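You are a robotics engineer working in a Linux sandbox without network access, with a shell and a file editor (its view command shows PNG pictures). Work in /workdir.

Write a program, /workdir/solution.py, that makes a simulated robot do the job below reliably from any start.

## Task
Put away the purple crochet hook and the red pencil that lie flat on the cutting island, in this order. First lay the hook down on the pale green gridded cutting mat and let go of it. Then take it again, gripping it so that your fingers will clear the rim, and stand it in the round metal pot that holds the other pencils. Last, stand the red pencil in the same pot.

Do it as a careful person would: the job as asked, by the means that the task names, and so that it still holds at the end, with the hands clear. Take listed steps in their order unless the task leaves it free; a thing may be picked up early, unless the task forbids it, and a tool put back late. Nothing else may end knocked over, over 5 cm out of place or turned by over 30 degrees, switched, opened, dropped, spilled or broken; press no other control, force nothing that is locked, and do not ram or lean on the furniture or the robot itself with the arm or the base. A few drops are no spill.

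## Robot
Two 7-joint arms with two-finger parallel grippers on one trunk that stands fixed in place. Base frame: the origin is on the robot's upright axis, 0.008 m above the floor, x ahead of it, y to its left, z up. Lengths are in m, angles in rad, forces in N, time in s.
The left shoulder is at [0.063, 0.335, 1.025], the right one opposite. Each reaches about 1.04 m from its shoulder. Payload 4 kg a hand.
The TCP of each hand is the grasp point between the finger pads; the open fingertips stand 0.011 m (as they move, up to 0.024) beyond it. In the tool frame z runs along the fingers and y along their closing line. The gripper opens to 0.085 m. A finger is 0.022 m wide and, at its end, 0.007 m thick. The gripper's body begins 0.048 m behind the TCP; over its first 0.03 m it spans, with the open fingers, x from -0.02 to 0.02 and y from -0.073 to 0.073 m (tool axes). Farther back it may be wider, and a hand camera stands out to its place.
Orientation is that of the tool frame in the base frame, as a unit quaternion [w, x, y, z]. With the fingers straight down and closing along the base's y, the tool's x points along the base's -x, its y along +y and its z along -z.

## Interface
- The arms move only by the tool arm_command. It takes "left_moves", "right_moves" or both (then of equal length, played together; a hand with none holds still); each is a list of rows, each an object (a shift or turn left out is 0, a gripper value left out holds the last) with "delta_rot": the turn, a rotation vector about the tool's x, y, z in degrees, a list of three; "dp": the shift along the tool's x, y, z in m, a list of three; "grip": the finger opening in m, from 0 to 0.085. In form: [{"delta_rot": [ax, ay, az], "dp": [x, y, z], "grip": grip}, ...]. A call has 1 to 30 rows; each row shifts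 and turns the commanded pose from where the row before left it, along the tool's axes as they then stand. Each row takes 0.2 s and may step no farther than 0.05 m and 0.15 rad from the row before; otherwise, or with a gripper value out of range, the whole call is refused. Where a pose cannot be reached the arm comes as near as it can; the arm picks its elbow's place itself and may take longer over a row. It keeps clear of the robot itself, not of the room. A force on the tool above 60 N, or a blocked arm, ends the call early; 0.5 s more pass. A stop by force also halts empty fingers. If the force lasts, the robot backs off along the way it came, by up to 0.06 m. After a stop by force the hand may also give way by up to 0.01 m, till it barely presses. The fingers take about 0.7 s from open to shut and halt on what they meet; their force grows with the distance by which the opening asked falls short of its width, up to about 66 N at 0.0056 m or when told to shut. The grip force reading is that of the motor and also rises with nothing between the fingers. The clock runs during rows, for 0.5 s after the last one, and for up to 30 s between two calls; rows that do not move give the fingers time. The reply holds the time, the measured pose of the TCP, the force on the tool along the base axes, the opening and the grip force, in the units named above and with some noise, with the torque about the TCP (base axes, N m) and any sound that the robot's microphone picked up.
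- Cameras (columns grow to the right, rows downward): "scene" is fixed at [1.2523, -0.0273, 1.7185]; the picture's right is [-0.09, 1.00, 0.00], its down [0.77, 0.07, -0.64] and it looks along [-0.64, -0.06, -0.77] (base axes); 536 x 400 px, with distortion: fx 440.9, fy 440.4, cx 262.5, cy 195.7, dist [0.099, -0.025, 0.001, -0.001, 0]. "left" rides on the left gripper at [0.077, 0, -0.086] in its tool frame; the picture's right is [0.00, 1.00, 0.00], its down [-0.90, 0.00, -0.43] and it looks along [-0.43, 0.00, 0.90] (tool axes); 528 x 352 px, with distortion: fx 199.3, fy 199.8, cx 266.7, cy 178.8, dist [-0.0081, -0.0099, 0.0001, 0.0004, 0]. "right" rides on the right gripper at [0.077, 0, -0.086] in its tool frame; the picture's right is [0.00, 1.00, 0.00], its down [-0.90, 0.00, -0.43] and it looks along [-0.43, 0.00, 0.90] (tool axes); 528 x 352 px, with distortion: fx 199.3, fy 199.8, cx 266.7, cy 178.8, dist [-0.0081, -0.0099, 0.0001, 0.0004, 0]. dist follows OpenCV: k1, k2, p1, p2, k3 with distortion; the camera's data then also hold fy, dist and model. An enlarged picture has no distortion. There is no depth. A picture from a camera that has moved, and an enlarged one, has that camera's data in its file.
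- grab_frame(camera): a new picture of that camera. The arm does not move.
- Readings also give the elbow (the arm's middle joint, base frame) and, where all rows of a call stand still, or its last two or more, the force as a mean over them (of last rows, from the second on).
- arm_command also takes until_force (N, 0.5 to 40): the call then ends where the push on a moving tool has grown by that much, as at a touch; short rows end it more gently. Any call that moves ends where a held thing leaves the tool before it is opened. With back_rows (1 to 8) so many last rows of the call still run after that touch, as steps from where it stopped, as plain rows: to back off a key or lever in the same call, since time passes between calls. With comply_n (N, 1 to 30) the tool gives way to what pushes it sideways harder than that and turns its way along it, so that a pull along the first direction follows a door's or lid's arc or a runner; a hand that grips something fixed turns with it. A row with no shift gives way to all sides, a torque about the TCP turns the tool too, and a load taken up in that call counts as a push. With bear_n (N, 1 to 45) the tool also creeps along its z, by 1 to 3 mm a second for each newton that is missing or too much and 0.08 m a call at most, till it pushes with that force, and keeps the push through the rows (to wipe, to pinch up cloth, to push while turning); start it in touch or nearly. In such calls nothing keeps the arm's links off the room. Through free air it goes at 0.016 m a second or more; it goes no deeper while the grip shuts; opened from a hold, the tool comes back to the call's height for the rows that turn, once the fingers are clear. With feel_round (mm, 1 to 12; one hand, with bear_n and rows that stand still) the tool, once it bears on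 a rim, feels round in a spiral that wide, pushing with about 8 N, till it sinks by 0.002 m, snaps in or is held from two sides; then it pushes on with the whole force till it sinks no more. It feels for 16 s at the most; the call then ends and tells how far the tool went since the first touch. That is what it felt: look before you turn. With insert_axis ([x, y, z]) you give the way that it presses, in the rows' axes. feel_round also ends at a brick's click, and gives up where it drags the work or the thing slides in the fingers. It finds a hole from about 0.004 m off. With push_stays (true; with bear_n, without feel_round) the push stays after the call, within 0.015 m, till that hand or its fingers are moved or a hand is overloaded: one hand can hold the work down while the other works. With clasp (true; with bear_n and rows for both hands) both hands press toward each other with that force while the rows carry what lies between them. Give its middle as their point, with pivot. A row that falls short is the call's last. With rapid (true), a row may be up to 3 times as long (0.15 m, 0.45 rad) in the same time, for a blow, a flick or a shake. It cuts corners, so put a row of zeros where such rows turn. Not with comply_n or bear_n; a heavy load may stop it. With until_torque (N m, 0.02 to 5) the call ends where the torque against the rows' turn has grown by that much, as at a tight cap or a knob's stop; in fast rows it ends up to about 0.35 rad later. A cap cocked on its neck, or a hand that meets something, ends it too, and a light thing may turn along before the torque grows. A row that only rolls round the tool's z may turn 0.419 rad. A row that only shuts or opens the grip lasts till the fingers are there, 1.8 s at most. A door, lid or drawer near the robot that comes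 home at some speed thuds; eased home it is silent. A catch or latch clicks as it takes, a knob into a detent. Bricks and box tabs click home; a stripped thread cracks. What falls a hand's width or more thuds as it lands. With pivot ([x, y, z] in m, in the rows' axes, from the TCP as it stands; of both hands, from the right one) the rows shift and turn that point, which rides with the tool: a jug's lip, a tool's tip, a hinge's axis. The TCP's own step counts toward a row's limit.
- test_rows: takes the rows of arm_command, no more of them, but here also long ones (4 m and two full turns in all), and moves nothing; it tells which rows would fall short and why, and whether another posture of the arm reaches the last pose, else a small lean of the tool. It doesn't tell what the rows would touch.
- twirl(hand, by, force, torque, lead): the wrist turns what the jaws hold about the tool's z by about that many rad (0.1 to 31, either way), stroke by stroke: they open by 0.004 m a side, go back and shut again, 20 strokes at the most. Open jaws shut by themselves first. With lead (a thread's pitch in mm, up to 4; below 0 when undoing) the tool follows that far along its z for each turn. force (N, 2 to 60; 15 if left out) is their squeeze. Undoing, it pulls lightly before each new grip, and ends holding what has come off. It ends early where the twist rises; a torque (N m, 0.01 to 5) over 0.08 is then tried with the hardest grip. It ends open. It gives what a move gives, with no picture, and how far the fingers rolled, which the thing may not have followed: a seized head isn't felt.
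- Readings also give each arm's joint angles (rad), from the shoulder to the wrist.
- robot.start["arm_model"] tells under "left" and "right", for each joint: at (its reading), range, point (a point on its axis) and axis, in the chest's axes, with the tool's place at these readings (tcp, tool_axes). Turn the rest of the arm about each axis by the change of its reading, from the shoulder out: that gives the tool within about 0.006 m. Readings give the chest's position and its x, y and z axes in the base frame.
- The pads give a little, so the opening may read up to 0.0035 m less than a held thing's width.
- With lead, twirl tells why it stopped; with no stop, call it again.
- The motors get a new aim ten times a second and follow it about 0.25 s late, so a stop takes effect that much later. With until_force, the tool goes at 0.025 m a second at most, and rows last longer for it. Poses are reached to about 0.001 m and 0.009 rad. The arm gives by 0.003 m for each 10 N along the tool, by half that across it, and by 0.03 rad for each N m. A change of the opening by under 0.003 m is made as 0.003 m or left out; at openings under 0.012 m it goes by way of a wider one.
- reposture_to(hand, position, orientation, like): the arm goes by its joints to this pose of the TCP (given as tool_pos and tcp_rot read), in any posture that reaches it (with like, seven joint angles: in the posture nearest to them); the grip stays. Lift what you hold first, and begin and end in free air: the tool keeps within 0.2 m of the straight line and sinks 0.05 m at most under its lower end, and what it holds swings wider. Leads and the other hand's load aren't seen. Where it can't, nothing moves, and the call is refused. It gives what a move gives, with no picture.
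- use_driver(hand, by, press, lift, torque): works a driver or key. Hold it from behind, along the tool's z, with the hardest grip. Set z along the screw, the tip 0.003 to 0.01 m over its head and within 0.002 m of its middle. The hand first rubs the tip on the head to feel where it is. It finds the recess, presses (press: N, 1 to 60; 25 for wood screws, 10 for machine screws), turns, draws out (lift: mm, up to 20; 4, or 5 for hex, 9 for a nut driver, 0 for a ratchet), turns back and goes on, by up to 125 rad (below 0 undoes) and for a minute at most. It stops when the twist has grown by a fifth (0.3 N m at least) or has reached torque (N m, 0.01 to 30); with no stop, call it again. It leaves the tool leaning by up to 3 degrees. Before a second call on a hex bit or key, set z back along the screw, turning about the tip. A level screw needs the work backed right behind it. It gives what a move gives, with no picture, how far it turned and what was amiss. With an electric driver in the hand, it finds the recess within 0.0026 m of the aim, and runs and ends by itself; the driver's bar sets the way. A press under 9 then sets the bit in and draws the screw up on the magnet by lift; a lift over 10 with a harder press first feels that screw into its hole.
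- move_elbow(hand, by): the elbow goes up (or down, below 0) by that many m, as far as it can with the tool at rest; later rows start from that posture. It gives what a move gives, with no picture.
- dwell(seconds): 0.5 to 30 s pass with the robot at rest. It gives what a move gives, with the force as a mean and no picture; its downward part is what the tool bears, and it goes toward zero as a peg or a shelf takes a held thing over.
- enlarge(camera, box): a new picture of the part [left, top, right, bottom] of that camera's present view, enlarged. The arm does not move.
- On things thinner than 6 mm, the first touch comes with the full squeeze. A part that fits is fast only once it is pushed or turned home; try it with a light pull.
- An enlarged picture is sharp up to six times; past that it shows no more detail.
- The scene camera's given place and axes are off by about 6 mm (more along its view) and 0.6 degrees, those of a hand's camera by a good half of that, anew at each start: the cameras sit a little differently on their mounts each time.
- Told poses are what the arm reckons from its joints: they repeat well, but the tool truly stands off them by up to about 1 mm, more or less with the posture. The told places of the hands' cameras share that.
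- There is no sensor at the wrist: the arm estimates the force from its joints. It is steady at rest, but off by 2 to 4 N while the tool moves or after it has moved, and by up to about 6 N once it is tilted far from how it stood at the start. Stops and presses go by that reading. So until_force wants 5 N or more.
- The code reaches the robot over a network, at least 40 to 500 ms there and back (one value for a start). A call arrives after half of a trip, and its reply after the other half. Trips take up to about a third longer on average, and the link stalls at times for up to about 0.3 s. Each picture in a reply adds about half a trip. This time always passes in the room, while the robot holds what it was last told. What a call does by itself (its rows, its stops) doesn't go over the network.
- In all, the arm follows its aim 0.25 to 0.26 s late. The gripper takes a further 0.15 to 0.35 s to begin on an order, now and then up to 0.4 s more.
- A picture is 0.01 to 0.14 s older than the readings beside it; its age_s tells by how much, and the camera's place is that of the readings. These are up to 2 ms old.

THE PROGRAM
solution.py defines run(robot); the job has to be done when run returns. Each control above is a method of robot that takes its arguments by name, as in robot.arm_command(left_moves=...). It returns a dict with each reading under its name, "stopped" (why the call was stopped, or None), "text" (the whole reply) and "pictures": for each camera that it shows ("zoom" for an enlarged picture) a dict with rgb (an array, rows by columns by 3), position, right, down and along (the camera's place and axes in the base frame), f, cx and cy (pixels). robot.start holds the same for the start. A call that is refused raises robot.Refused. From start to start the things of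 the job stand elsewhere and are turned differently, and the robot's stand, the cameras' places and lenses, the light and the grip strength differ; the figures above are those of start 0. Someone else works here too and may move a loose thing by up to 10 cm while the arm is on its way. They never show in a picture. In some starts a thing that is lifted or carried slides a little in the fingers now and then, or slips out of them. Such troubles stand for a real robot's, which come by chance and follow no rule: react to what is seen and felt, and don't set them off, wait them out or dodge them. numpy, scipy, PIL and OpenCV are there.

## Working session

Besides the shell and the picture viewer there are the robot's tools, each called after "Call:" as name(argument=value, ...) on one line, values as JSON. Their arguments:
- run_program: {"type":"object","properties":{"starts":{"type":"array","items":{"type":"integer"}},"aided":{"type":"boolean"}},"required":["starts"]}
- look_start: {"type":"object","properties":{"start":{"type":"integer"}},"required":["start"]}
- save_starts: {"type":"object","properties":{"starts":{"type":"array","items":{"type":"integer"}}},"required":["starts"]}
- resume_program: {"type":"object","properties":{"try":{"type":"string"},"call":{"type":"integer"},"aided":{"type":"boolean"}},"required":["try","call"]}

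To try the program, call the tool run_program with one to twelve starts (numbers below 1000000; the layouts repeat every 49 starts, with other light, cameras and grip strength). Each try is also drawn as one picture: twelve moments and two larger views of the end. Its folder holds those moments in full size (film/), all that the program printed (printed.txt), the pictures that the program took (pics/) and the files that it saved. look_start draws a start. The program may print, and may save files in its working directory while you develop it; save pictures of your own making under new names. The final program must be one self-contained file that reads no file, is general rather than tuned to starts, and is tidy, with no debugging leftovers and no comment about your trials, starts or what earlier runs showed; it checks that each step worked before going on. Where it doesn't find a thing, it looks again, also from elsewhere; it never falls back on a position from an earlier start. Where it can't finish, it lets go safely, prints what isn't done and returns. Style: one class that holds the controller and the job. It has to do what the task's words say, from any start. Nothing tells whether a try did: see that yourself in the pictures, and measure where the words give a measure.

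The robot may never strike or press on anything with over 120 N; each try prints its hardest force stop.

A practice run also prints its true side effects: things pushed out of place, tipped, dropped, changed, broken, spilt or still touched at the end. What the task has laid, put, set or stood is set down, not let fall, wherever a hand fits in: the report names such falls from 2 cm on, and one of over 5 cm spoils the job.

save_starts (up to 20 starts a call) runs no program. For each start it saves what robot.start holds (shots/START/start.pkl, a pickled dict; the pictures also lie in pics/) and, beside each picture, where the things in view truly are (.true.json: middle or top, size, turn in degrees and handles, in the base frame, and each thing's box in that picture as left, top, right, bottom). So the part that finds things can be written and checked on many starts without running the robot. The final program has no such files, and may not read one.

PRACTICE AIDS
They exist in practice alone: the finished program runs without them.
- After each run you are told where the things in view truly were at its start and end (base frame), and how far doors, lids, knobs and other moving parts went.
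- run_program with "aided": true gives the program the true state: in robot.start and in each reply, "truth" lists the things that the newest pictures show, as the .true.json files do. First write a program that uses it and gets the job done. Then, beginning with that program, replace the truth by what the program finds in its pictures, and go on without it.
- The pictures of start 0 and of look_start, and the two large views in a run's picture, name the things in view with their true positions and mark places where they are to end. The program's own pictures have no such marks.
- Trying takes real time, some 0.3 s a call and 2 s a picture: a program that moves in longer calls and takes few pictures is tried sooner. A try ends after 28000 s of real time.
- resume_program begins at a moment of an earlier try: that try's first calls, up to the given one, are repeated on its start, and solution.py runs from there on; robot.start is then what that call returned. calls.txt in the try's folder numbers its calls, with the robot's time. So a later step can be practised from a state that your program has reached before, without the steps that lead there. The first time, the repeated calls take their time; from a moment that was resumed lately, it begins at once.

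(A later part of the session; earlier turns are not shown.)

Call:
run_program(starts=[30,31,32,33,34,35,36,37,38,39])

```text
start 30: the program ran to its end; ended at 291 s after 151 calls; force stops 0; side effects: none; picture: runs/046_start30/film.png
truly, at the start (base frame, m): crochet hook middle [0.625, -0.031, 0.939], turned 168.0 degrees; cutting mat top [0.866, 0.087, 0.936], turned -83.0 degrees; pencil middle [0.503, -0.081, 0.938], turned -82.0 degrees; pencil middle [0.431, -0.069, 1.024], turned -84.0 degrees; pencil middle [0.452, -0.065, 1.02], turned -84.0 degrees; pencil middle [0.398, -0.028, 1.021], turned -83.0 degrees; pencil middle [0.474, -0.019, 1.025], turned -83.0 degrees; pencil pot middle [0.436, -0.032, 0.994], turned -83.0 degrees; pencil middle [0.451, 0.004, 1.029], turned -83.0 degrees; pencil middle [0.415, -0.001, 1.018], turned -84.0 degrees; pin box middle [0.574, -0.178, 0.946], turned 97.0 degrees; thread catcher middle [0.331, -0.166, 0.805], turned -83.0 degrees; pattern portfolio middle [0.487, 0.286, 0.978], turned -81.0 degrees; pattern portfolio middle [0.487, 0.277, 0.97], turned -69.0 degrees; pattern portfolio middle [0.485, 0.278, 0.959], turned -80.0 degrees; pattern portfolio middle [0.491, 0.269, 0.94], turned -77.0 degrees
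truly, at the end (base frame, m): crochet hook middle [0.415, -0.055, 1.009], turned -34.0 degrees; cutting mat top [0.866, 0.087, 0.936], turned -83.0 degrees; pencil pot top [0.436, -0.033, 0.938], turned -83.0 degrees; pencil middle [0.47, -0.031, 1.016], turned 134.0 degrees; pattern portfolio middle [0.487, 0.286, 0.978], turned -81.0 degrees; pattern portfolio middle [0.487, 0.277, 0.97], turned -69.0 degrees; pattern portfolio middle [0.485, 0.278, 0.959], turned -80.0 degrees; pattern portfolio middle [0.496, 0.285, 0.949], turned -69.0 degrees; pattern portfolio middle [0.491, 0.269, 0.94], turned -77.0 degrees; pencil middle [0.429, -0.069, 1.024], turned -82.0 degrees; pencil middle [0.447, -0.069, 1.021], turned -78.0 degrees; thread catcher middle [0.331, -0.166, 0.805], turned -83.0 degrees
truly, parts that move: near island drawer slides from 0 (shut) to 312 (open) mm: 0 at the start, 0 to 0 on the way, 0 at the end
the right hand has no clear route

start 31: the program ran to its end; ended at 306 s after 147 calls; force stops 0; side effects: none; picture: runs/046_start31/film.png
truly, at the start (base frame, m): crochet hook middle [0.635, -0.042, 0.934], turned -23.0 degrees; cutting mat top [0.874, 0.07, 0.931], turned -91.0 degrees; pencil middle [0.491, -0.046, 0.932], turned -91.0 degrees; pencil middle [0.412, 0.051, 1.024], turned 0.0 degrees; pencil middle [0.438, 0.07, 1.02], turned 0.0 degrees; pencil middle [0.414, 0.014, 1.012], turned 0.0 degrees; pencil middle [0.481, 0.044, 1.015], turned 0.0 degrees; pencil middle [0.438, -0.006, 1.016], turned 0.0 degrees; pencil middle [0.482, 0.022, 1.018], turned 0.0 degrees; pencil pot middle [0.447, 0.032, 0.988], turned 0.0 degrees; pin box middle [0.549, -0.152, 0.941], turned -91.0 degrees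; thread catcher middle [0.31, -0.108, 0.799], turned -91.0 degrees; pattern portfolio middle [0.525, 0.31, 0.964], turned -77.0 degrees; pattern portfolio middle [0.526, 0.319, 0.972], turned -89.0 degrees; pattern portfolio middle [0.523, 0.311, 0.953], turned -87.0 degrees; pattern portfolio middle [0.527, 0.301, 0.934], turned -84.0 degrees
truly, at the end (base frame, m): crochet hook middle [0.466, 0.06, 1.004], turned 142.0 degrees; cutting mat top [0.874, 0.07, 0.931], turned -91.0 degrees; pencil pot top [0.447, 0.032, 0.932], turned 0.0 degrees; pencil middle [0.465, 0.003, 1.011], turned -142.0 degrees; pattern portfolio middle [0.526, 0.319, 0.972], turned -89.0 degrees; pattern portfolio middle [0.525, 0.31, 0.964], turned -77.0 degrees; pattern portfolio middle [0.523, 0.311, 0.953], turned -87.0 degrees; pattern portfolio middle [0.534, 0.317, 0.943], turned -76.0 degrees; pattern portfolio middle [0.527, 0.301, 0.934], turned -84.0 degrees; pencil middle [0.438, 0.07, 1.02], turned 1.0 degrees
truly, parts that move: near island drawer slides from 0 (shut) to 312 (open) mm: 0 at the start, 0 to 0 on the way, 0 at the end

start 32: the program ran to its end; ended at 301 s after 161 calls; force stops 0; side effects: none; picture: runs/046_start32/film.png
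truly, at the start (base frame, m): crochet hook middle [0.655, -0.027, 0.935], turned 105.0 degrees; cutting mat top [0.924, -0.039, 0.932], turned -97.0 degrees; pencil middle [0.532, -0.118, 0.933], turned -96.0 degrees; pencil middle [0.465, -0.02, 1.013], turned -97.0 degrees; pencil middle [0.502, -0.023, 1.025], turned -97.0 degrees; pencil middle [0.443, -0.042, 1.017], turned -97.0 degrees; pencil middle [0.465, -0.089, 1.019], turned -97.0 degrees; pencil middle [0.518, -0.051, 1.021], turned -97.0 degrees; pencil middle [0.486, -0.091, 1.016], turned -98.0 degrees; pattern portfolio middle [0.602, 0.243, 0.973], turned -94.0 degrees; pattern portfolio middle [0.601, 0.234, 0.965], turned -82.0 degrees; pencil pot middle [0.479, -0.055, 0.989], turned -97.0 degrees; pattern portfolio middle [0.598, 0.236, 0.954], turned -93.0 degrees; pattern portfolio middle [0.602, 0.225, 0.935], turned -90.0 degrees; pattern portfolio middle [0.61, 0.24, 0.944], turned -82.0 degrees; thread catcher middle [0.345, -0.161, 0.8], turned -97.0 degrees
truly, at the end (base frame, m): crochet hook middle [0.447, -0.065, 1.005], turned 24.0 degrees; cutting mat top [0.924, -0.039, 0.932], turned -97.0 degrees; pencil pot top [0.479, -0.055, 0.933], turned -97.0 degrees; pencil middle [0.508, -0.071, 1.012], turned -158.0 degrees; pencil middle [0.465, -0.089, 1.019], turned -97.0 degrees; pattern portfolio middle [0.602, 0.243, 0.973], turned -94.0 degrees; pencil middle [0.486, -0.091, 1.016], turned -98.0 degrees; pattern portfolio middle [0.601, 0.234, 0.965], turned -82.0 degrees; thread catcher middle [0.345, -0.161, 0.8], turned -97.0 degrees
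truly, parts that move: near island drawer slides from 0 (shut) to 312 (open) mm: 0 at the start, 0 to 0 on the way, 0 at the end
the hook has turned in the fingers
stopped in row 6 (right hand): the held thing left the tool; the commanded pose is now the measured one

start 33: the program ran to its end; ended at 575 s after 291 calls; force stops 0; side effects: none; picture: runs/046_start33/film.png
truly, at the start (base frame, m): crochet hook middle [0.696, -0.031, 0.931], turned -172.0 degrees; cutting mat top [0.896, 0.07, 0.928], turned -86.0 degrees; pencil middle [0.527, -0.085, 0.929], turned -84.0 degrees; pencil middle [0.456, -0.07, 1.016], turned -86.0 degrees; pencil middle [0.477, -0.067, 1.012], turned -86.0 degrees; pencil middle [0.425, -0.028, 1.013], turned -86.0 degrees; pencil middle [0.501, -0.022, 1.017], turned -86.0 degrees; pencil pot middle [0.463, -0.033, 0.985], turned -86.0 degrees; pencil middle [0.443, -0.002, 1.009], turned -86.0 degrees; pencil middle [0.479, 0.003, 1.021], turned -86.0 degrees; thread catcher middle [0.353, -0.164, 0.796], turned -86.0 degrees; pin box middle [0.595, -0.184, 0.938], turned -86.0 degrees; pattern portfolio middle [0.525, 0.283, 0.969], turned -83.0 degrees; pattern portfolio middle [0.526, 0.274, 0.961], turned -71.0 degrees; pattern portfolio middle [0.523, 0.275, 0.95], turned -82.0 degrees; pattern portfolio middle [0.529, 0.265, 0.931], turned -79.0 degrees
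truly, at the end (base frame, m): crochet hook middle [0.438, -0.053, 1.001], turned -47.0 degrees; cutting mat top [0.896, 0.07, 0.928], turned -86.0 degrees; pencil pot top [0.463, -0.033, 0.929], turned -86.0 degrees; pencil middle [0.497, -0.042, 1.008], turned -32.0 degrees; pattern portfolio middle [0.525, 0.283, 0.969], turned -83.0 degrees; pattern portfolio middle [0.526, 0.274, 0.961], turned -71.0 degrees; pattern portfolio middle [0.523, 0.275, 0.95], turned -82.0 degrees; pattern portfolio middle [0.534, 0.281, 0.94], turned -71.0 degrees; pattern portfolio middle [0.529, 0.265, 0.931], turned -79.0 degrees
truly, parts that move: near island drawer slides from 0 (shut) to 312 (open) mm: 0 at the start, 0 to 0 on the way, 0 at the end
the hook is not where it was expected
stopped in row 1 (right hand): the held thing left the tool; the commanded pose is now the measured one
stopped in row 4 (right hand): the held thing left the tool; the commanded pose is now the measured one
stopped in row 4 (right hand): the held thing left the tool; the commanded pose is now the measured one
stopped in row 4 (right hand): the held thing left the tool; the commanded pose is now the measured one
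stopped in row 20 (right hand): the held thing left the tool; the commanded pose is now the measured one

start 34: the program ran to its end; ended at 270 s after 146 calls; force stops 0; side effects: none; picture: runs/046_start34/film.png
truly, at the start (base frame, m): crochet hook middle [0.659, -0.08, 0.939], turned 4.0 degrees; cutting mat top [0.899, -0.01, 0.936], turned -97.0 degrees; pencil middle [0.507, -0.091, 0.937], turned -95.0 degrees; pencil middle [0.44, 0.007, 1.017], turned -97.0 degrees; pencil middle [0.418, -0.016, 1.021], turned -97.0 degrees; pencil middle [0.44, -0.063, 1.024], turned -97.0 degrees; pencil middle [0.477, 0.004, 1.029], turned -97.0 degrees; pencil middle [0.462, -0.064, 1.02], turned -97.0 degrees; pencil middle [0.493, -0.024, 1.025], turned -97.0 degrees; pin box middle [0.555, -0.201, 0.946], turned -97.0 degrees; pencil pot middle [0.454, -0.028, 0.994], turned -97.0 degrees; thread catcher middle [0.321, -0.135, 0.805], turned -97.0 degrees; pattern portfolio middle [0.574, 0.261, 0.97], turned -82.0 degrees; pattern portfolio middle [0.576, 0.27, 0.978], turned -94.0 degrees; pattern portfolio middle [0.572, 0.263, 0.959], turned -93.0 degrees; pattern portfolio middle [0.576, 0.252, 0.94], turned -90.0 degrees
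truly, at the end (base frame, m): crochet hook middle [0.427, -0.043, 1.009], turned -60.0 degrees; cutting mat top [0.899, -0.01, 0.936], turned -97.0 degrees; pencil pot top [0.454, -0.028, 0.938], turned -97.0 degrees; pencil middle [0.485, -0.046, 1.017], turned -149.0 degrees; pattern portfolio middle [0.576, 0.27, 0.978], turned -94.0 degrees; pattern portfolio middle [0.574, 0.261, 0.97], turned -82.0 degrees; pattern portfolio middle [0.572, 0.263, 0.959], turned -93.0 degrees; pattern portfolio middle [0.584, 0.267, 0.949], turned -82.0 degrees; pattern portfolio middle [0.576, 0.252, 0.94], turned -90.0 degrees; pin box middle [0.555, -0.201, 0.946], turned -97.0 degrees; pencil middle [0.44, -0.063, 1.024], turned -97.0 degrees
truly, parts that move: near island drawer slides from 0 (shut) to 312 (open) mm: 0 at the start, 0 to 0 on the way, 0 at the end

start 35: the program ran to its end; ended at 589 s after 335 calls; force stops 0; side effects: none; picture: runs/046_start35/film.png
truly, at the start (base frame, m): crochet hook middle [0.691, -0.032, 0.927], turned -57.0 degrees; cutting mat top [0.762, -0.269, 0.924], turned 179.0 degrees; pencil middle [0.644, 0.113, 0.925], turned -180.0 degrees; thread tangle middle [0.53, -0.124, 0.929], turned -119.0 degrees; marking chalk middle [0.624, -0.208, 0.928], turned -161.0 degrees; pin box middle [0.539, 0.056, 0.951], turned -1.0 degrees; thimble middle [0.606, -0.326, 0.935], turned 179.0 degrees; thread tangle middle [0.53, -0.384, 0.929], turned -117.0 degrees; pencil middle [0.666, 0.183, 1.012], turned 178.0 degrees; pencil middle [0.667, 0.161, 1.008], turned 178.0 degrees; cutting mat middle [0.762, -0.269, 0.923], turned 179.0 degrees; thread catcher middle [0.583, 0.294, 0.792], turned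 179.0 degrees; near island drawer middle [0.642, -0.156, 0.765], slid to 0.0 (shut 0.0, open 0.312); pencil middle [0.71, 0.134, 1.013], turned 179.0 degrees; pencil middle [0.711, 0.21, 1.009], turned 179.0 degrees; pencil pot middle [0.702, 0.172, 0.981], turned 179.0 degrees
truly, at the end (base frame, m): crochet hook middle [0.683, 0.142, 0.998], turned -125.0 degrees; cutting mat top [0.763, -0.269, 0.924], turned 179.0 degrees; pencil pot top [0.7, 0.17, 0.925], turned 179.0 degrees; pencil middle [0.681, 0.197, 1.004], turned -20.0 degrees; thread tangle middle [0.53, -0.384, 0.929], turned -117.0 degrees; thimble middle [0.607, -0.326, 0.935], turned 179.0 degrees
truly, parts that move: near island drawer slides from 0 (shut) to 312 (open) mm: 0 at the start, 0 to 0 on the way, 0 at the end
the hook is not where it was expected
stopped in row 24 (left hand): the held thing left the tool; the commanded pose is now the measured one
stopped in row 5 (right hand): the held thing left the tool; the commanded pose is now the measured one
the pencil is not where it was expected
stopped in row 7 (left hand): the held thing left the tool; the commanded pose is now the measured one
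stopped in row 29 (left hand): the held thing left the tool; the commanded pose is now the measured one

start 36: the program ran to its end; ended at 317 s after 159 calls; force stops 0; side effects: none; picture: runs/046_start36/film.png
truly, at the start (base frame, m): crochet hook middle [0.694, 0.066, 0.929], turned 82.0 degrees; cutting mat top [0.796, -0.179, 0.927], turned -174.0 degrees; pencil middle [0.631, 0.185, 0.928], turned -172.0 degrees; thread tangle middle [0.548, -0.065, 0.931], turned -112.0 degrees; pin box middle [0.534, 0.115, 0.936], turned -174.0 degrees; pencil middle [0.647, 0.236, 1.011], turned -175.0 degrees; pencil middle [0.644, 0.257, 1.014], turned -174.0 degrees; marking chalk middle [0.652, -0.136, 0.931], turned -154.0 degrees; thread tangle middle [0.58, -0.323, 0.931], turned -110.0 degrees; thimble middle [0.649, -0.255, 0.938], turned -174.0 degrees; pencil middle [0.693, 0.214, 1.016], turned -174.0 degrees; thread catcher middle [0.547, 0.357, 0.795], turned -174.0 degrees; pencil middle [0.685, 0.289, 1.012], turned -174.0 degrees; pencil pot middle [0.68, 0.251, 0.984], turned -174.0 degrees; pencil middle [0.717, 0.236, 1.02], turned -174.0 degrees; pencil middle [0.711, 0.272, 1.008], turned -174.0 degrees
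truly, at the end (base frame, m): crochet hook middle [0.66, 0.275, 1.0], turned -133.0 degrees; cutting mat top [0.796, -0.179, 0.927], turned -174.0 degrees; pencil pot top [0.68, 0.251, 0.928], turned -174.0 degrees; pencil middle [0.668, 0.218, 1.007], turned 130.0 degrees; thread tangle middle [0.58, -0.323, 0.931], turned -110.0 degrees; pencil middle [0.644, 0.257, 1.014], turned -174.0 degrees; thread catcher middle [0.547, 0.357, 0.795], turned -174.0 degrees
truly, parts that move: near island drawer slides from 0 (shut) to 312 (open) mm: 0 at the start, 0 to 0 on the way, 0 at the end

start 37: the program ran to its end; ended at 297 s after 151 calls; force stops 0; side effects: none; picture: runs/046_start37/film.png
truly, at the start (base frame, m): crochet hook middle [0.695, 0.048, 0.936], turned 178.0 degrees; cutting mat top [0.815, -0.19, 0.933], turned -173.0 degrees; pencil pot top [0.72, 0.21, 0.935], turned -174.0 degrees; pencil middle [0.645, 0.172, 0.935], turned -173.0 degrees; pin box middle [0.548, 0.1, 0.943], turned -173.0 degrees; thread tangle middle [0.565, -0.08, 0.938], turned -111.0 degrees; pencil middle [0.683, 0.216, 1.021], turned -174.0 degrees; pencil middle [0.687, 0.195, 1.017], turned -175.0 degrees; thread catcher middle [0.557, 0.342, 0.802], turned -173.0 degrees; marking chalk middle [0.67, -0.15, 0.938], turned -153.0 degrees; thread tangle middle [0.601, -0.337, 0.938], turned -109.0 degrees; pencil middle [0.733, 0.173, 1.022], turned -174.0 degrees; pencil middle [0.724, 0.249, 1.018], turned -174.0 degrees; pencil pot middle [0.72, 0.21, 0.991], turned -174.0 degrees; thimble middle [0.669, -0.269, 0.944], turned -173.0 degrees; pencil middle [0.756, 0.195, 1.026], turned -174.0 degrees
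truly, at the end (base frame, m): crochet hook middle [0.706, 0.185, 1.007], turned -35.0 degrees; cutting mat top [0.815, -0.19, 0.933], turned -173.0 degrees; pencil pot top [0.72, 0.21, 0.935], turned -174.0 degrees; pencil middle [0.701, 0.237, 1.013], turned 41.0 degrees; thread tangle middle [0.601, -0.337, 0.938], turned -109.0 degrees
truly, parts that move: near island drawer slides from 0 (shut) to 312 (open) mm: 0 at the start, 0 to 0 on the way, 0 at the end

start 38: the program ran to its end; ended at 379 s after 210 calls; force stops 0; side effects: none; picture: runs/046_start38/film.png
truly, at the start (base frame, m): crochet hook middle [0.695, -0.042, 0.935], turned -122.0 degrees; cutting mat top [0.78, -0.277, 0.932], turned 180.0 degrees; pencil middle [0.654, 0.103, 0.934], turned -179.0 degrees; thread tangle middle [0.545, -0.137, 0.937], turned -118.0 degrees; marking chalk middle [0.64, -0.219, 0.937], turned -160.0 degrees; thread tangle middle [0.549, -0.397, 0.937], turned -116.0 degrees; thimble middle [0.625, -0.337, 0.944], turned 180.0 degrees; pin box middle [0.55, 0.043, 0.942], turned 180.0 degrees; pencil middle [0.674, 0.173, 1.02], turned 180.0 degrees; pencil middle [0.675, 0.151, 1.016], turned 179.0 degrees; thread catcher middle [0.588, 0.283, 0.801], turned 180.0 degrees; pencil middle [0.718, 0.124, 1.021], turned 180.0 degrees; pencil middle [0.718, 0.201, 1.017], turned 180.0 degrees; pencil pot middle [0.71, 0.163, 0.99], turned 180.0 degrees; pencil middle [0.744, 0.144, 1.025], turned -180.0 degrees; cutting mat middle [0.78, -0.277, 0.931], turned 180.0 degrees
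truly, at the end (base frame, m): crochet hook middle [0.693, 0.14, 1.006], turned -40.0 degrees; cutting mat top [0.78, -0.277, 0.932], turned 180.0 degrees; pencil pot top [0.71, 0.163, 0.934], turned 180.0 degrees; pencil middle [0.693, 0.192, 1.013], turned 1.0 degrees; thread tangle middle [0.549, -0.397, 0.937], turned -116.0 degrees; thimble middle [0.625, -0.337, 0.944], turned 180.0 degrees
truly, parts that move: near island drawer slides from 0 (shut) to 312 (open) mm: 0 at the start, 0 to 0 on the way, 0 at the end
stopped in row 4 (left hand): the held thing left the tool; the commanded pose is now the measured one
stopped in row 4 (left hand): the held thing left the tool; the commanded pose is now the measured one

start 39: the program ran to its end; ended at 455 s after 228 calls; force stops 0; side effects: none; picture: runs/046_start39/film.png
truly, at the start (base frame, m): crochet hook middle [0.717, 0.043, 0.945], turned 169.0 degrees; cutting mat top [0.768, -0.203, 0.943], turned -178.0 degrees; pencil middle [0.63, 0.172, 0.944], turned -177.0 degrees; thread tangle middle [0.529, -0.071, 0.947], turned -116.0 degrees; pin box middle [0.528, 0.109, 0.952], turned -178.0 degrees; marking chalk middle [0.627, -0.15, 0.947], turned -158.0 degrees; thread tangle middle [0.542, -0.331, 0.947], turned -114.0 degrees; thimble middle [0.615, -0.268, 0.954], turned -178.0 degrees; pencil middle [0.648, 0.243, 1.03], turned -178.0 degrees; pencil middle [0.65, 0.221, 1.027], turned -179.0 degrees; thread catcher middle [0.559, 0.35, 0.811], turned -178.0 degrees; pencil middle [0.694, 0.196, 1.032], turned -178.0 degrees; pencil middle [0.691, 0.272, 1.028], turned -178.0 degrees; pencil pot middle [0.684, 0.234, 1.0], turned -178.0 degrees; pencil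 middle [0.719, 0.217, 1.036], turned -178.0 degrees; pencil middle [0.717, 0.253, 1.024], turned -178.0 degrees
truly, at the end (base frame, m): crochet hook middle [0.666, 0.21, 1.016], turned -47.0 degrees; cutting mat top [0.77, -0.205, 0.943], turned -178.0 degrees; pencil pot top [0.684, 0.234, 0.944], turned -178.0 degrees; pencil middle [0.666, 0.265, 1.023], turned -137.0 degrees; thread tangle middle [0.542, -0.331, 0.947], turned -114.0 degrees; pencil middle [0.648, 0.243, 1.03], turned -177.0 degrees; thread catcher middle [0.559, 0.35, 0.811], turned -178.0 degrees
truly, parts that move: near island drawer slides from 0 (shut) to 312 (open) mm: 0 at the start, 0 to 0 on the way, 0 at the end
stopped in row 4 (right hand): the held thing left the tool; the commanded pose is now the measured one
stopped in row 1 (left hand): the held thing left the tool; the commanded pose is now the measured one
stopped in row 5 (left hand): the held thing left the tool; the commanded pose is now the measured one
```

View /workdir/runs/046_start33/film.png

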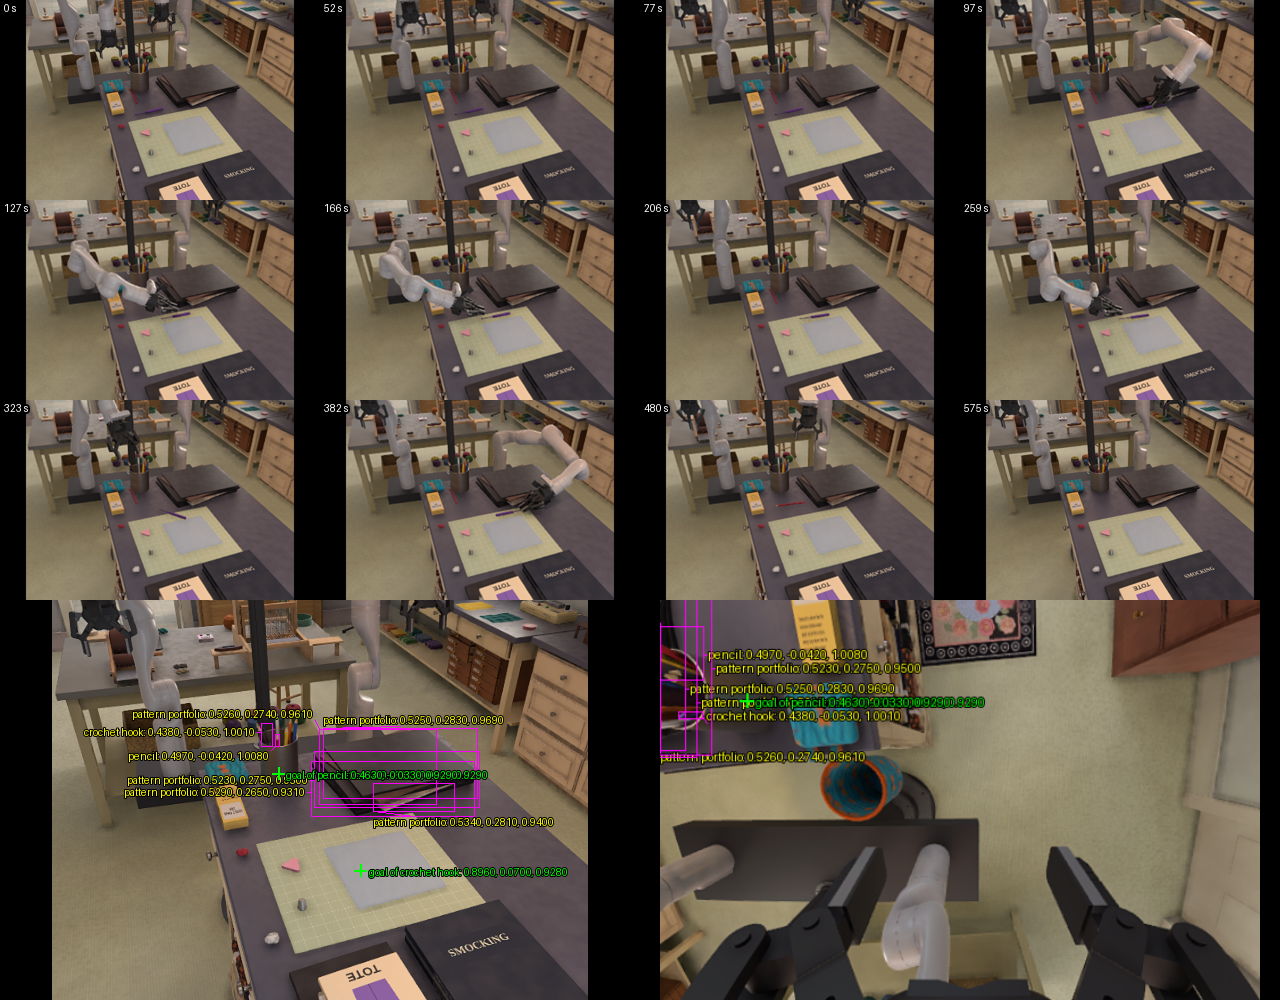

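View /workdir/runs/046_start35/film.png

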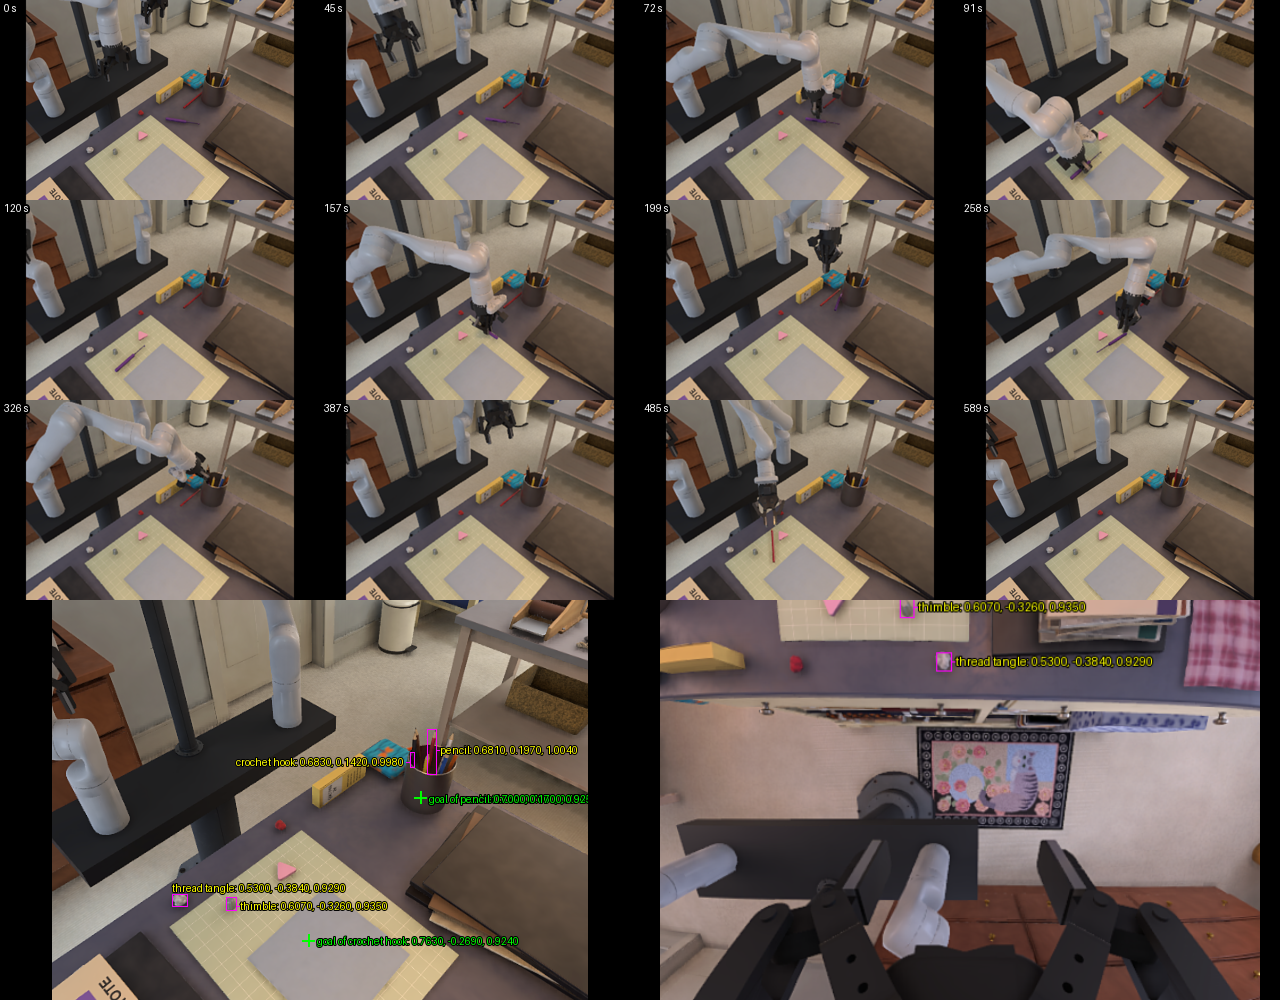

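Call:
run_program(starts=[40,41,42,43,44,45,46,47,48])

```text
start 40: the program ran to its end; ended at 368 s after 167 calls; force stops 0; side effects: none; picture: runs/047_start40/film.png
truly, at the start (base frame, m): crochet hook middle [0.669, -0.088, 0.937], turned -64.0 degrees; cutting mat top [0.752, -0.315, 0.934], turned 176.0 degrees; pencil middle [0.651, 0.072, 0.935], turned 178.0 degrees; thread tangle middle [0.527, -0.16, 0.939], turned -121.0 degrees; marking chalk middle [0.617, -0.248, 0.938], turned -164.0 degrees; thimble middle [0.593, -0.365, 0.945], turned 176.0 degrees; thread tangle middle [0.515, -0.42, 0.939], turned -119.0 degrees; pin box middle [0.543, 0.019, 0.944], turned -4.0 degrees; pencil middle [0.676, 0.141, 1.021], turned 176.0 degrees; pencil middle [0.676, 0.119, 1.018], turned 175.0 degrees; thread catcher middle [0.597, 0.256, 0.802], turned 176.0 degrees; pencil middle [0.717, 0.09, 1.023], turned 176.0 degrees; pencil middle [0.722, 0.166, 1.019], turned 176.0 degrees; cutting mat middle [0.752, -0.315, 0.933], turned 176.0 degrees; pencil pot middle [0.711, 0.129, 0.991], turned 176.0 degrees; near island drawer middle [0.637, -0.196, 0.775], slid to 0.0 (shut 0.0, open 0.312)
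truly, at the end (base frame, m): crochet hook middle [0.692, 0.103, 1.007], turned -39.0 degrees; cutting mat top [0.753, -0.315, 0.934], turned 176.0 degrees; pencil pot top [0.711, 0.129, 0.935], turned 176.0 degrees; pencil middle [0.689, 0.154, 1.014], turned 36.0 degrees; thread tangle middle [0.515, -0.42, 0.939], turned -119.0 degrees; thimble middle [0.594, -0.365, 0.945], turned 176.0 degrees
truly, parts that move: near island drawer slides from 0 (shut) to 312 (open) mm: 0 at the start, 0 to 0 on the way, 0 at the end
the hook is not where it was expected

start 41: the program ran to its end; ended at 303 s after 151 calls; force stops 0; side effects: none; picture: runs/047_start41/film.png
truly, at the start (base frame, m): crochet hook middle [0.724, -0.046, 0.941], turned -14.0 degrees; cutting mat top [0.768, -0.304, 0.938], turned 179.0 degrees; pencil middle [0.651, 0.079, 0.94], turned -180.0 degrees; pin box middle [0.546, 0.022, 0.948], turned 179.0 degrees; pencil middle [0.674, 0.127, 1.022], turned 178.0 degrees; thread catcher middle [0.591, 0.261, 0.807], turned 179.0 degrees; pencil middle [0.719, 0.175, 1.023], turned 179.0 degrees; pencil middle [0.717, 0.099, 1.027], turned 179.0 degrees; pencil pot middle [0.709, 0.138, 0.996], turned 179.0 degrees; thread tangle middle [0.537, -0.158, 0.943], turned -119.0 degrees; pencil middle [0.743, 0.118, 1.031], turned 179.0 degrees; pencil middle [0.743, 0.155, 1.019], turned 178.0 degrees; marking chalk middle [0.63, -0.242, 0.943], turned -161.0 degrees; thread tangle middle [0.535, -0.418, 0.943], turned -117.0 degrees; thimble middle [0.611, -0.36, 0.949], turned 179.0 degrees
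truly, at the end (base frame, m): crochet hook middle [0.691, 0.113, 1.011], turned -44.0 degrees; cutting mat top [0.768, -0.304, 0.938], turned 179.0 degrees; pencil pot top [0.709, 0.138, 0.94], turned 179.0 degrees; pencil middle [0.695, 0.17, 1.019], turned 22.0 degrees; thread tangle middle [0.535, -0.418, 0.943], turned -117.0 degrees; thimble middle [0.611, -0.36, 0.949], turned 179.0 degrees
truly, parts that move: near island drawer slides from 0 (shut) to 312 (open) mm: 0 at the start, 0 to 0 on the way, 0 at the end

start 42: the program ran to its end; ended at 323 s after 177 calls; force stops 0; side effects: none; picture: runs/047_start42/film.png
truly, at the start (base frame, m): crochet hook middle [0.649, -0.043, 0.936], turned -33.0 degrees; cutting mat top [0.902, 0.023, 0.933], turned -95.0 degrees; pencil middle [0.512, -0.068, 0.934], turned -95.0 degrees; pencil middle [0.483, 0.022, 1.021], turned 173.0 degrees; pencil middle [0.53, 0.044, 1.018], turned 173.0 degrees; pencil middle [0.481, 0.0, 1.017], turned 173.0 degrees; pencil middle [0.552, 0.022, 1.014], turned 173.0 degrees; pencil pot middle [0.517, 0.008, 0.99], turned 174.0 degrees; pencil middle [0.549, -0.015, 1.026], turned 174.0 degrees; pencil middle [0.521, -0.031, 1.022], turned 174.0 degrees; pin box middle [0.563, -0.178, 0.943], turned -95.0 degrees; pattern portfolio middle [0.569, 0.285, 0.966], turned -80.0 degrees; pattern portfolio middle [0.57, 0.294, 0.974], turned -92.0 degrees; thread catcher middle [0.328, -0.119, 0.801], turned -95.0 degrees; pattern portfolio middle [0.567, 0.287, 0.955], turned -91.0 degrees; pattern portfolio middle [0.571, 0.276, 0.936], turned -88.0 degrees
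truly, at the end (base frame, m): crochet hook middle [0.506, 0.038, 1.006], turned -151.0 degrees; cutting mat top [0.902, 0.023, 0.933], turned -95.0 degrees; pencil pot top [0.517, 0.008, 0.934], turned 174.0 degrees; pencil middle [0.499, -0.021, 1.013], turned 113.0 degrees; pattern portfolio middle [0.57, 0.294, 0.974], turned -92.0 degrees; pattern portfolio middle [0.569, 0.285, 0.966], turned -80.0 degrees; pattern portfolio middle [0.567, 0.287, 0.955], turned -91.0 degrees; pattern portfolio middle [0.579, 0.291, 0.945], turned -80.0 degrees; pattern portfolio middle [0.571, 0.276, 0.936], turned -88.0 degrees
truly, parts that move: near island drawer slides from 0 (shut) to 312 (open) mm: 0 at the start, 0 to 0 on the way, 0 at the end
the hook is not where it was expected

start 43: the program ran to its end; ended at 331 s after 152 calls; force stops 0; side effects: none; picture: runs/047_start43/film.png
truly, at the start (base frame, m): crochet hook middle [0.677, 0.027, 0.933], turned -66.0 degrees; cutting mat top [0.774, -0.188, 0.93], turned -175.0 degrees; pencil pot top [0.667, 0.244, 0.932], turned -175.0 degrees; pencil middle [0.616, 0.179, 0.932], turned -174.0 degrees; thread tangle middle [0.528, -0.069, 0.935], turned -113.0 degrees; pin box middle [0.517, 0.111, 0.94], turned -175.0 degrees; pencil middle [0.633, 0.229, 1.014], turned -176.0 degrees; pencil middle [0.63, 0.251, 1.018], turned -175.0 degrees; marking chalk middle [0.63, -0.143, 0.935], turned -155.0 degrees; pencil middle [0.679, 0.206, 1.019], turned -175.0 degrees; thread catcher middle [0.535, 0.353, 0.799], turned -175.0 degrees; pencil middle [0.672, 0.282, 1.015], turned -175.0 degrees; thimble middle [0.625, -0.261, 0.941], turned -175.0 degrees; pencil pot middle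 [0.667, 0.244, 0.988], turned -175.0 degrees; thread tangle middle [0.555, -0.328, 0.935], turned -111.0 degrees; pencil middle [0.703, 0.228, 1.023], turned -175.0 degrees
truly, at the end (base frame, m): crochet hook middle [0.652, 0.216, 1.003], turned -25.0 degrees; cutting mat top [0.774, -0.188, 0.93], turned -175.0 degrees; pencil pot top [0.667, 0.244, 0.932], turned -175.0 degrees; pencil middle [0.651, 0.274, 1.01], turned 59.0 degrees; thread tangle middle [0.555, -0.328, 0.935], turned -111.0 degrees; pencil middle [0.63, 0.251, 1.018], turned -175.0 degrees; thread catcher middle [0.535, 0.353, 0.799], turned -175.0 degrees; pencil middle [0.633, 0.229, 1.014], turned -177.0 degrees
truly, parts that move: near island drawer slides from 0 (shut) to 312 (open) mm: 0 at the start, 0 to 0 on the way, 0 at the end

start 44: the program ran to its end; ended at 539 s after 269 calls; force stops 0; side effects: none; picture: runs/047_start44/film.png
truly, at the start (base frame, m): crochet hook middle [0.652, -0.107, 0.938], turned 89.0 degrees; cutting mat top [0.902, 0.084, 0.935], turned -84.0 degrees; pencil middle [0.538, -0.081, 0.936], turned -84.0 degrees; pencil middle [0.418, -0.051, 1.02], turned 3.0 degrees; pencil middle [0.392, -0.033, 1.016], turned 3.0 degrees; pencil middle [0.461, -0.022, 1.023], turned 2.0 degrees; pencil middle [0.414, 0.025, 1.024], turned 3.0 degrees; pencil middle [0.389, 0.004, 1.028], turned 3.0 degrees; pencil middle [0.459, 0.0, 1.019], turned 2.0 degrees; pencil pot middle [0.425, -0.013, 0.992], turned 3.0 degrees; thread catcher middle [0.366, -0.167, 0.803], turned -84.0 degrees; pin box middle [0.609, -0.179, 0.945], turned -84.0 degrees; pattern portfolio middle [0.524, 0.285, 0.976], turned -81.0 degrees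; pattern portfolio middle [0.525, 0.276, 0.968], turned -69.0 degrees; pattern portfolio middle [0.522, 0.277, 0.957], turned -80.0 degrees; pattern portfolio middle [0.528, 0.267, 0.938], turned -77.0 degrees
truly, at the end (base frame, m): crochet hook middle [0.438, 0.014, 1.008], turned 152.0 degrees; cutting mat top [0.902, 0.084, 0.935], turned -84.0 degrees; pencil pot top [0.425, -0.013, 0.936], turned 3.0 degrees; pencil middle [0.444, -0.04, 1.015], turned -101.0 degrees; pattern portfolio middle [0.524, 0.285, 0.976], turned -81.0 degrees; pattern portfolio middle [0.525, 0.276, 0.968], turned -69.0 degrees; pattern portfolio middle [0.522, 0.277, 0.957], turned -80.0 degrees; pattern portfolio middle [0.533, 0.284, 0.947], turned -69.0 degrees; pattern portfolio middle [0.528, 0.267, 0.938], turned -77.0 degrees
truly, parts that move: near island drawer slides from 0 (shut) to 312 (open) mm: 0 at the start, 0 to 0 on the way, 0 at the end
the pencil is not where it was expected
stopped in row 4 (right hand): the held thing left the tool; the commanded pose is now the measured one
stopped in row 14 (right hand): the held thing left the tool; the commanded pose is now the measured one
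stopped in row 14 (right hand): the held thing left the tool; the commanded pose is now the measured one

start 45: the program ran to its end; ended at 389 s after 214 calls; force stops 0; side effects: none; picture: runs/047_start45/film.png
truly, at the start (base frame, m): crochet hook middle [0.664, 0.014, 0.943], turned 57.0 degrees; cutting mat top [0.926, 0.039, 0.94], turned -96.0 degrees; pencil middle [0.535, -0.046, 0.941], turned -95.0 degrees; pencil middle [0.467, 0.051, 1.021], turned -96.0 degrees; pencil middle [0.503, 0.049, 1.033], turned -96.0 degrees; pencil middle [0.444, 0.029, 1.025], turned -96.0 degrees; pencil middle [0.52, 0.021, 1.029], turned -96.0 degrees; pencil middle [0.467, -0.018, 1.028], turned -96.0 degrees; pencil middle [0.489, -0.019, 1.024], turned -97.0 degrees; pencil pot middle [0.481, 0.016, 0.998], turned -96.0 degrees; pin box middle [0.583, -0.155, 0.968], turned 84.0 degrees; thread catcher middle [0.349, -0.092, 0.809], turned -96.0 degrees; pattern portfolio middle [0.598, 0.307, 0.974], turned -82.0 degrees; pattern portfolio middle [0.6, 0.316, 0.982], turned -94.0 degrees; pattern portfolio middle [0.596, 0.309, 0.963], turned -92.0 degrees; pattern portfolio middle [0.6, 0.298, 0.944], turned -89.0 degrees
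truly, at the end (base frame, m): crochet hook middle [0.453, 0.003, 1.013], turned -60.0 degrees; cutting mat top [0.927, 0.039, 0.94], turned -96.0 degrees; pencil pot top [0.481, 0.016, 0.942], turned -96.0 degrees; pencil middle [0.508, -0.001, 1.02], turned 22.0 degrees; pattern portfolio middle [0.6, 0.316, 0.982], turned -94.0 degrees; pattern portfolio middle [0.598, 0.307, 0.974], turned -82.0 degrees; pattern portfolio middle [0.596, 0.309, 0.963], turned -92.0 degrees; pattern portfolio middle [0.608, 0.313, 0.953], turned -81.0 degrees; pattern portfolio middle [0.6, 0.298, 0.944], turned -89.0 degrees
truly, parts that move: near island drawer slides from 0 (shut) to 312 (open) mm: 0 at the start, 0 to 0 on the way, 0 at the end
stopped in row 9 (left hand): the held thing left the tool; the commanded pose is now the measured one
stopped in row 7 (left hand): the held thing left the tool; the commanded pose is now the measured one

start 46: the program ran to its end; ended at 444 s after 216 calls; force stops 0; side effects: none; picture: runs/047_start46/film.png
truly, at the start (base frame, m): crochet hook middle [0.732, 0.053, 0.935], turned 4.0 degrees; cutting mat top [0.781, -0.211, 0.932], turned -174.0 degrees; pencil middle [0.619, 0.154, 0.933], turned -174.0 degrees; pin box middle [0.521, 0.084, 0.942], turned -174.0 degrees; pencil middle [0.647, 0.274, 1.021], turned 89.0 degrees; thread tangle middle [0.533, -0.095, 0.937], turned -112.0 degrees; pencil middle [0.667, 0.248, 1.025], turned 89.0 degrees; thread catcher middle [0.535, 0.327, 0.8], turned -174.0 degrees; pencil middle [0.675, 0.317, 1.016], turned 89.0 degrees; pencil middle [0.703, 0.249, 1.013], turned 89.0 degrees; pencil pot middle [0.686, 0.283, 0.989], turned 89.0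 degrees; pencil middle [0.696, 0.318, 1.02], turned 89.0 degrees; pencil middle [0.723, 0.274, 1.017], turned 89.0 degrees; marking chalk middle [0.637, -0.167, 0.936], turned -154.0 degrees; thimble middle [0.633, -0.286, 0.943], turned -174.0 degrees; thread tangle middle [0.564, -0.354, 0.937], turned -110.0 degrees
truly, at the end (base frame, m): crochet hook middle [0.663, 0.301, 1.005], turned -134.0 degrees; cutting mat top [0.781, -0.211, 0.932], turned -174.0 degrees; pencil pot top [0.686, 0.283, 0.933], turned 89.0 degrees; pencil middle [0.715, 0.301, 1.012], turned 0.0 degrees; thread tangle middle [0.564, -0.354, 0.937], turned -110.0 degrees; pencil middle [0.647, 0.274, 1.021], turned 89.0 degrees; pencil middle [0.674, 0.317, 1.016], turned 89.0 degrees; thread catcher middle [0.535, 0.327, 0.8], turned -174.0 degrees
truly, parts that move: near island drawer slides from 0 (shut) to 312 (open) mm: 0 at the start, 0 to 0 on the way, 0 at the end
the hook is not where it was expected
stopped in row 20 (left hand): the held thing left the tool; the commanded pose is now the measured one
stopped in row 12 (left hand): the held thing left the tool; the commanded pose is now the measured one

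start 47: the program ran to its end; ended at 431 s after 233 calls; force stops 0; side effects: none; picture: runs/047_start47/film.png
truly, at the start (base frame, m): crochet hook middle [0.604, -0.006, 0.942], turned 63.0 degrees; cutting mat top [0.901, 0.073, 0.939], turned -85.0 degrees; pencil middle [0.533, -0.084, 0.94], turned -84.0 degrees; pencil middle [0.484, 0.003, 1.032], turned -85.0 degrees; pencil middle [0.461, -0.069, 1.026], turned -86.0 degrees; pencil middle [0.448, -0.001, 1.02], turned -85.0 degrees; pencil middle [0.483, -0.066, 1.023], turned -86.0 degrees; pattern portfolio middle [0.529, 0.284, 0.98], turned -83.0 degrees; pattern portfolio middle [0.529, 0.275, 0.972], turned -71.0 degrees; pencil middle [0.43, -0.027, 1.024], turned -85.0 degrees; pattern portfolio middle [0.526, 0.276, 0.961], turned -81.0 degrees; pencil middle [0.506, -0.021, 1.028], turned -85.0 degrees; pattern portfolio middle [0.532, 0.266, 0.942], turned -78.0 degrees; pattern portfolio middle [0.537, 0.282, 0.951], turned -70.0 degrees; pencil pot middle [0.468, -0.033, 0.996], turned -85.0 degrees; thread catcher middle [0.359, -0.164, 0.807], turned -85.0 degrees
truly, at the end (base frame, m): crochet hook middle [0.442, -0.05, 1.012], turned -49.0 degrees; cutting mat top [0.901, 0.073, 0.939], turned -85.0 degrees; pencil pot top [0.468, -0.033, 0.94], turned -85.0 degrees; pencil middle [0.5, -0.045, 1.019], turned -4.0 degrees; pattern portfolio middle [0.529, 0.284, 0.98], turned -83.0 degrees; pattern portfolio middle [0.529, 0.275, 0.972], turned -71.0 degrees; pattern portfolio middle [0.526, 0.276, 0.961], turned -81.0 degrees; pattern portfolio middle [0.537, 0.282, 0.951], turned -70.0 degrees; pattern portfolio middle [0.532, 0.266, 0.942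], turned -78.0 degrees; pencil middle [0.461, -0.069, 1.026], turned -86.0 degrees
truly, parts that move: near island drawer slides from 0 (shut) to 312 (open) mm: 0 at the start, 0 to 0 on the way, 0 at the end
stopped in row 1 (left hand): the held thing left the tool; the commanded pose is now the measured one
the hook has turned in the fingers
stopped in row 19 (left hand): the held thing left the tool; the commanded pose is now the measured one
stopped in row 16 (right hand): the held thing left the tool; the commanded pose is now the measured one

start 48: the program ran to its end; ended at 332 s after 187 calls; force stops 0; side effects: none; picture: runs/047_start48/film.png
truly, at the start (base frame, m): crochet hook middle [0.743, -0.178, 0.939], turned -82.0 degrees; cutting mat top [0.886, 0.06, 0.936], turned -83.0 degrees; pencil middle [0.536, -0.162, 0.937], turned -82.0 degrees; pencil middle [0.464, -0.15, 1.024], turned -84.0 degrees; pencil middle [0.485, -0.147, 1.02], turned -84.0 degrees; pencil middle [0.431, -0.109, 1.021], turned -84.0 degrees; pencil middle [0.449, -0.082, 1.017], turned -84.0 degrees; pencil middle [0.507, -0.101, 1.025], turned -84.0 degrees; pencil middle [0.485, -0.077, 1.029], turned -84.0 degrees; pencil pot middle [0.47, -0.113, 0.993], turned -84.0 degrees; thread catcher middle [0.364, -0.248, 0.804], turned -84.0 degrees; pin box middle [0.607, -0.259, 0.946], turned -84.0 degrees; pattern portfolio middle [0.521, 0.205, 0.977], turned -81.0 degrees; pattern portfolio middle [0.522, 0.196, 0.969], turned -69.0 degrees; pattern portfolio middle [0.519, 0.197, 0.958], turned -80.0 degrees; pattern portfolio middle [0.525, 0.187, 0.939], turned -77.0 degrees
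truly, at the end (base frame, m): crochet hook middle [0.447, -0.128, 1.008], turned -39.0 degrees; cutting mat top [0.886, 0.06, 0.936], turned -83.0 degrees; pencil pot top [0.47, -0.113, 0.937], turned -84.0 degrees; pencil middle [0.505, -0.12, 1.016], turned 80.0 degrees; pencil middle [0.464, -0.15, 1.024], turned -84.0 degrees; pencil middle [0.485, -0.147, 1.02], turned -84.0 degrees; pattern portfolio middle [0.521, 0.205, 0.977], turned -81.0 degrees; pencil middle [0.431, -0.109, 1.021], turned -84.0 degrees; thread catcher middle [0.364, -0.248, 0.804], turned -84.0 degrees; pattern portfolio middle [0.522, 0.196, 0.969], turned -69.0 degrees; pattern portfolio middle [0.519, 0.197, 0.958], turned -80.0 degrees; pattern portfolio middle [0.53, 0.204, 0.948], turned -69.0 degrees; pencil middle [0.448, -0.083, 1.017], turned -84.0 degrees; pencil middle [0.507, -0.101, 1.025], turned -84.0 degrees; pencil pot middle [0.47, -0.113, 0.993], turned -84.0 degrees; pattern portfolio middle [0.525, 0.187, 0.939], turned -77.0 degrees
truly, parts that move: near island drawer slides from 0 (shut) to 312 (open) mm: 0 at the start, 0 to 0 on the way, 0 at the end
stopped in row 8 (right hand): the held thing left the tool; the commanded pose is now the measured one
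```

```bash
cd /workdir; ls runs/047_start40/pics | head -60 | tr '\n' ' '; ls runs/047_start40 runs/047_start40/film; sed -n 25,75p runs/047_start40/calls.txt | awk '{printf "%s:%s ", $1, substr($4,1,4)}'
```

```text
000_left.json 000_left.png 000_right.json 000_right.png 000_scene.json 000_scene.png 004_zoom.json 004_zoom.png 005_zoom.json 005_zoom.png 007_zoom.json 007_zoom.png 008_zoom.json 008_zoom.png 011_zoom.json 011_zoom.png 012_zoom.json 012_zoom.png 014_zoom.json 014_zoom.png 015_zoom.json 015_zoom.png 018_zoom.json 018_zoom.png 019_zoom.json 019_zoom.png 021_zoom.json 021_zoom.png 022_zoom.json 022_zoom.png 023_zoom.json 023_zoom.png 031_zoom.json 031_zoom.png 033_zoom.json 033_zoom.png 036_zoom.json 036_zoom.png 038_zoom.json 038_zoom.png 052_zoom.json 052_zoom.png 057_zoom.json 057_zoom.png 059_zoom.json 059_zoom.png 062_zoom.json 062_zoom.png 065_zoom.json 065_zoom.png 070_zoom.json 070_zoom.png 086_zoom.json 086_zoom.png 094_zoom.json 094_zoom.png 109_zoom.json 109_zoom.png 110_zoom.json 110_zoom.png runs/047_start40:
calls.txt
film
film.png
pics
printed.txt
solution.py

runs/047_start40/film:
00_0s.png
01_22s.png
02_63s.png
03_86s.png
04_104s.png
05_133s.png
06_156s.png
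07_185s.png
08_220s.png
09_262s.png
10_314s.png
11_368s.png
25:arm_ 26:enla 27:arm_ 28:enla 29:arm_ 30:enla 31:arm_ 32:enla 33:test 34:arm_ 35:test 36:arm_ 37:repo 38:arm_ 39:test 40:arm_ 41:arm_ 42:enla 43:test 44:arm_ 45:arm_ 46:enla 47:arm_ 48:enla 49:arm_ 50:enla 51:arm_ 52:arm_ 53:enla 54:arm_ 55:test 56:arm_ 57:enla 58:arm_ 59:arm_ 60:arm_ 61:arm_ 62:arm_ 63:test 64:arm_ 65:arm_ 66:arm_ 67:arm_ 68:arm_ 69:arm_ 70:enla 71:test 72:arm_ 73:arm_ 74:test 75:arm_ 
```

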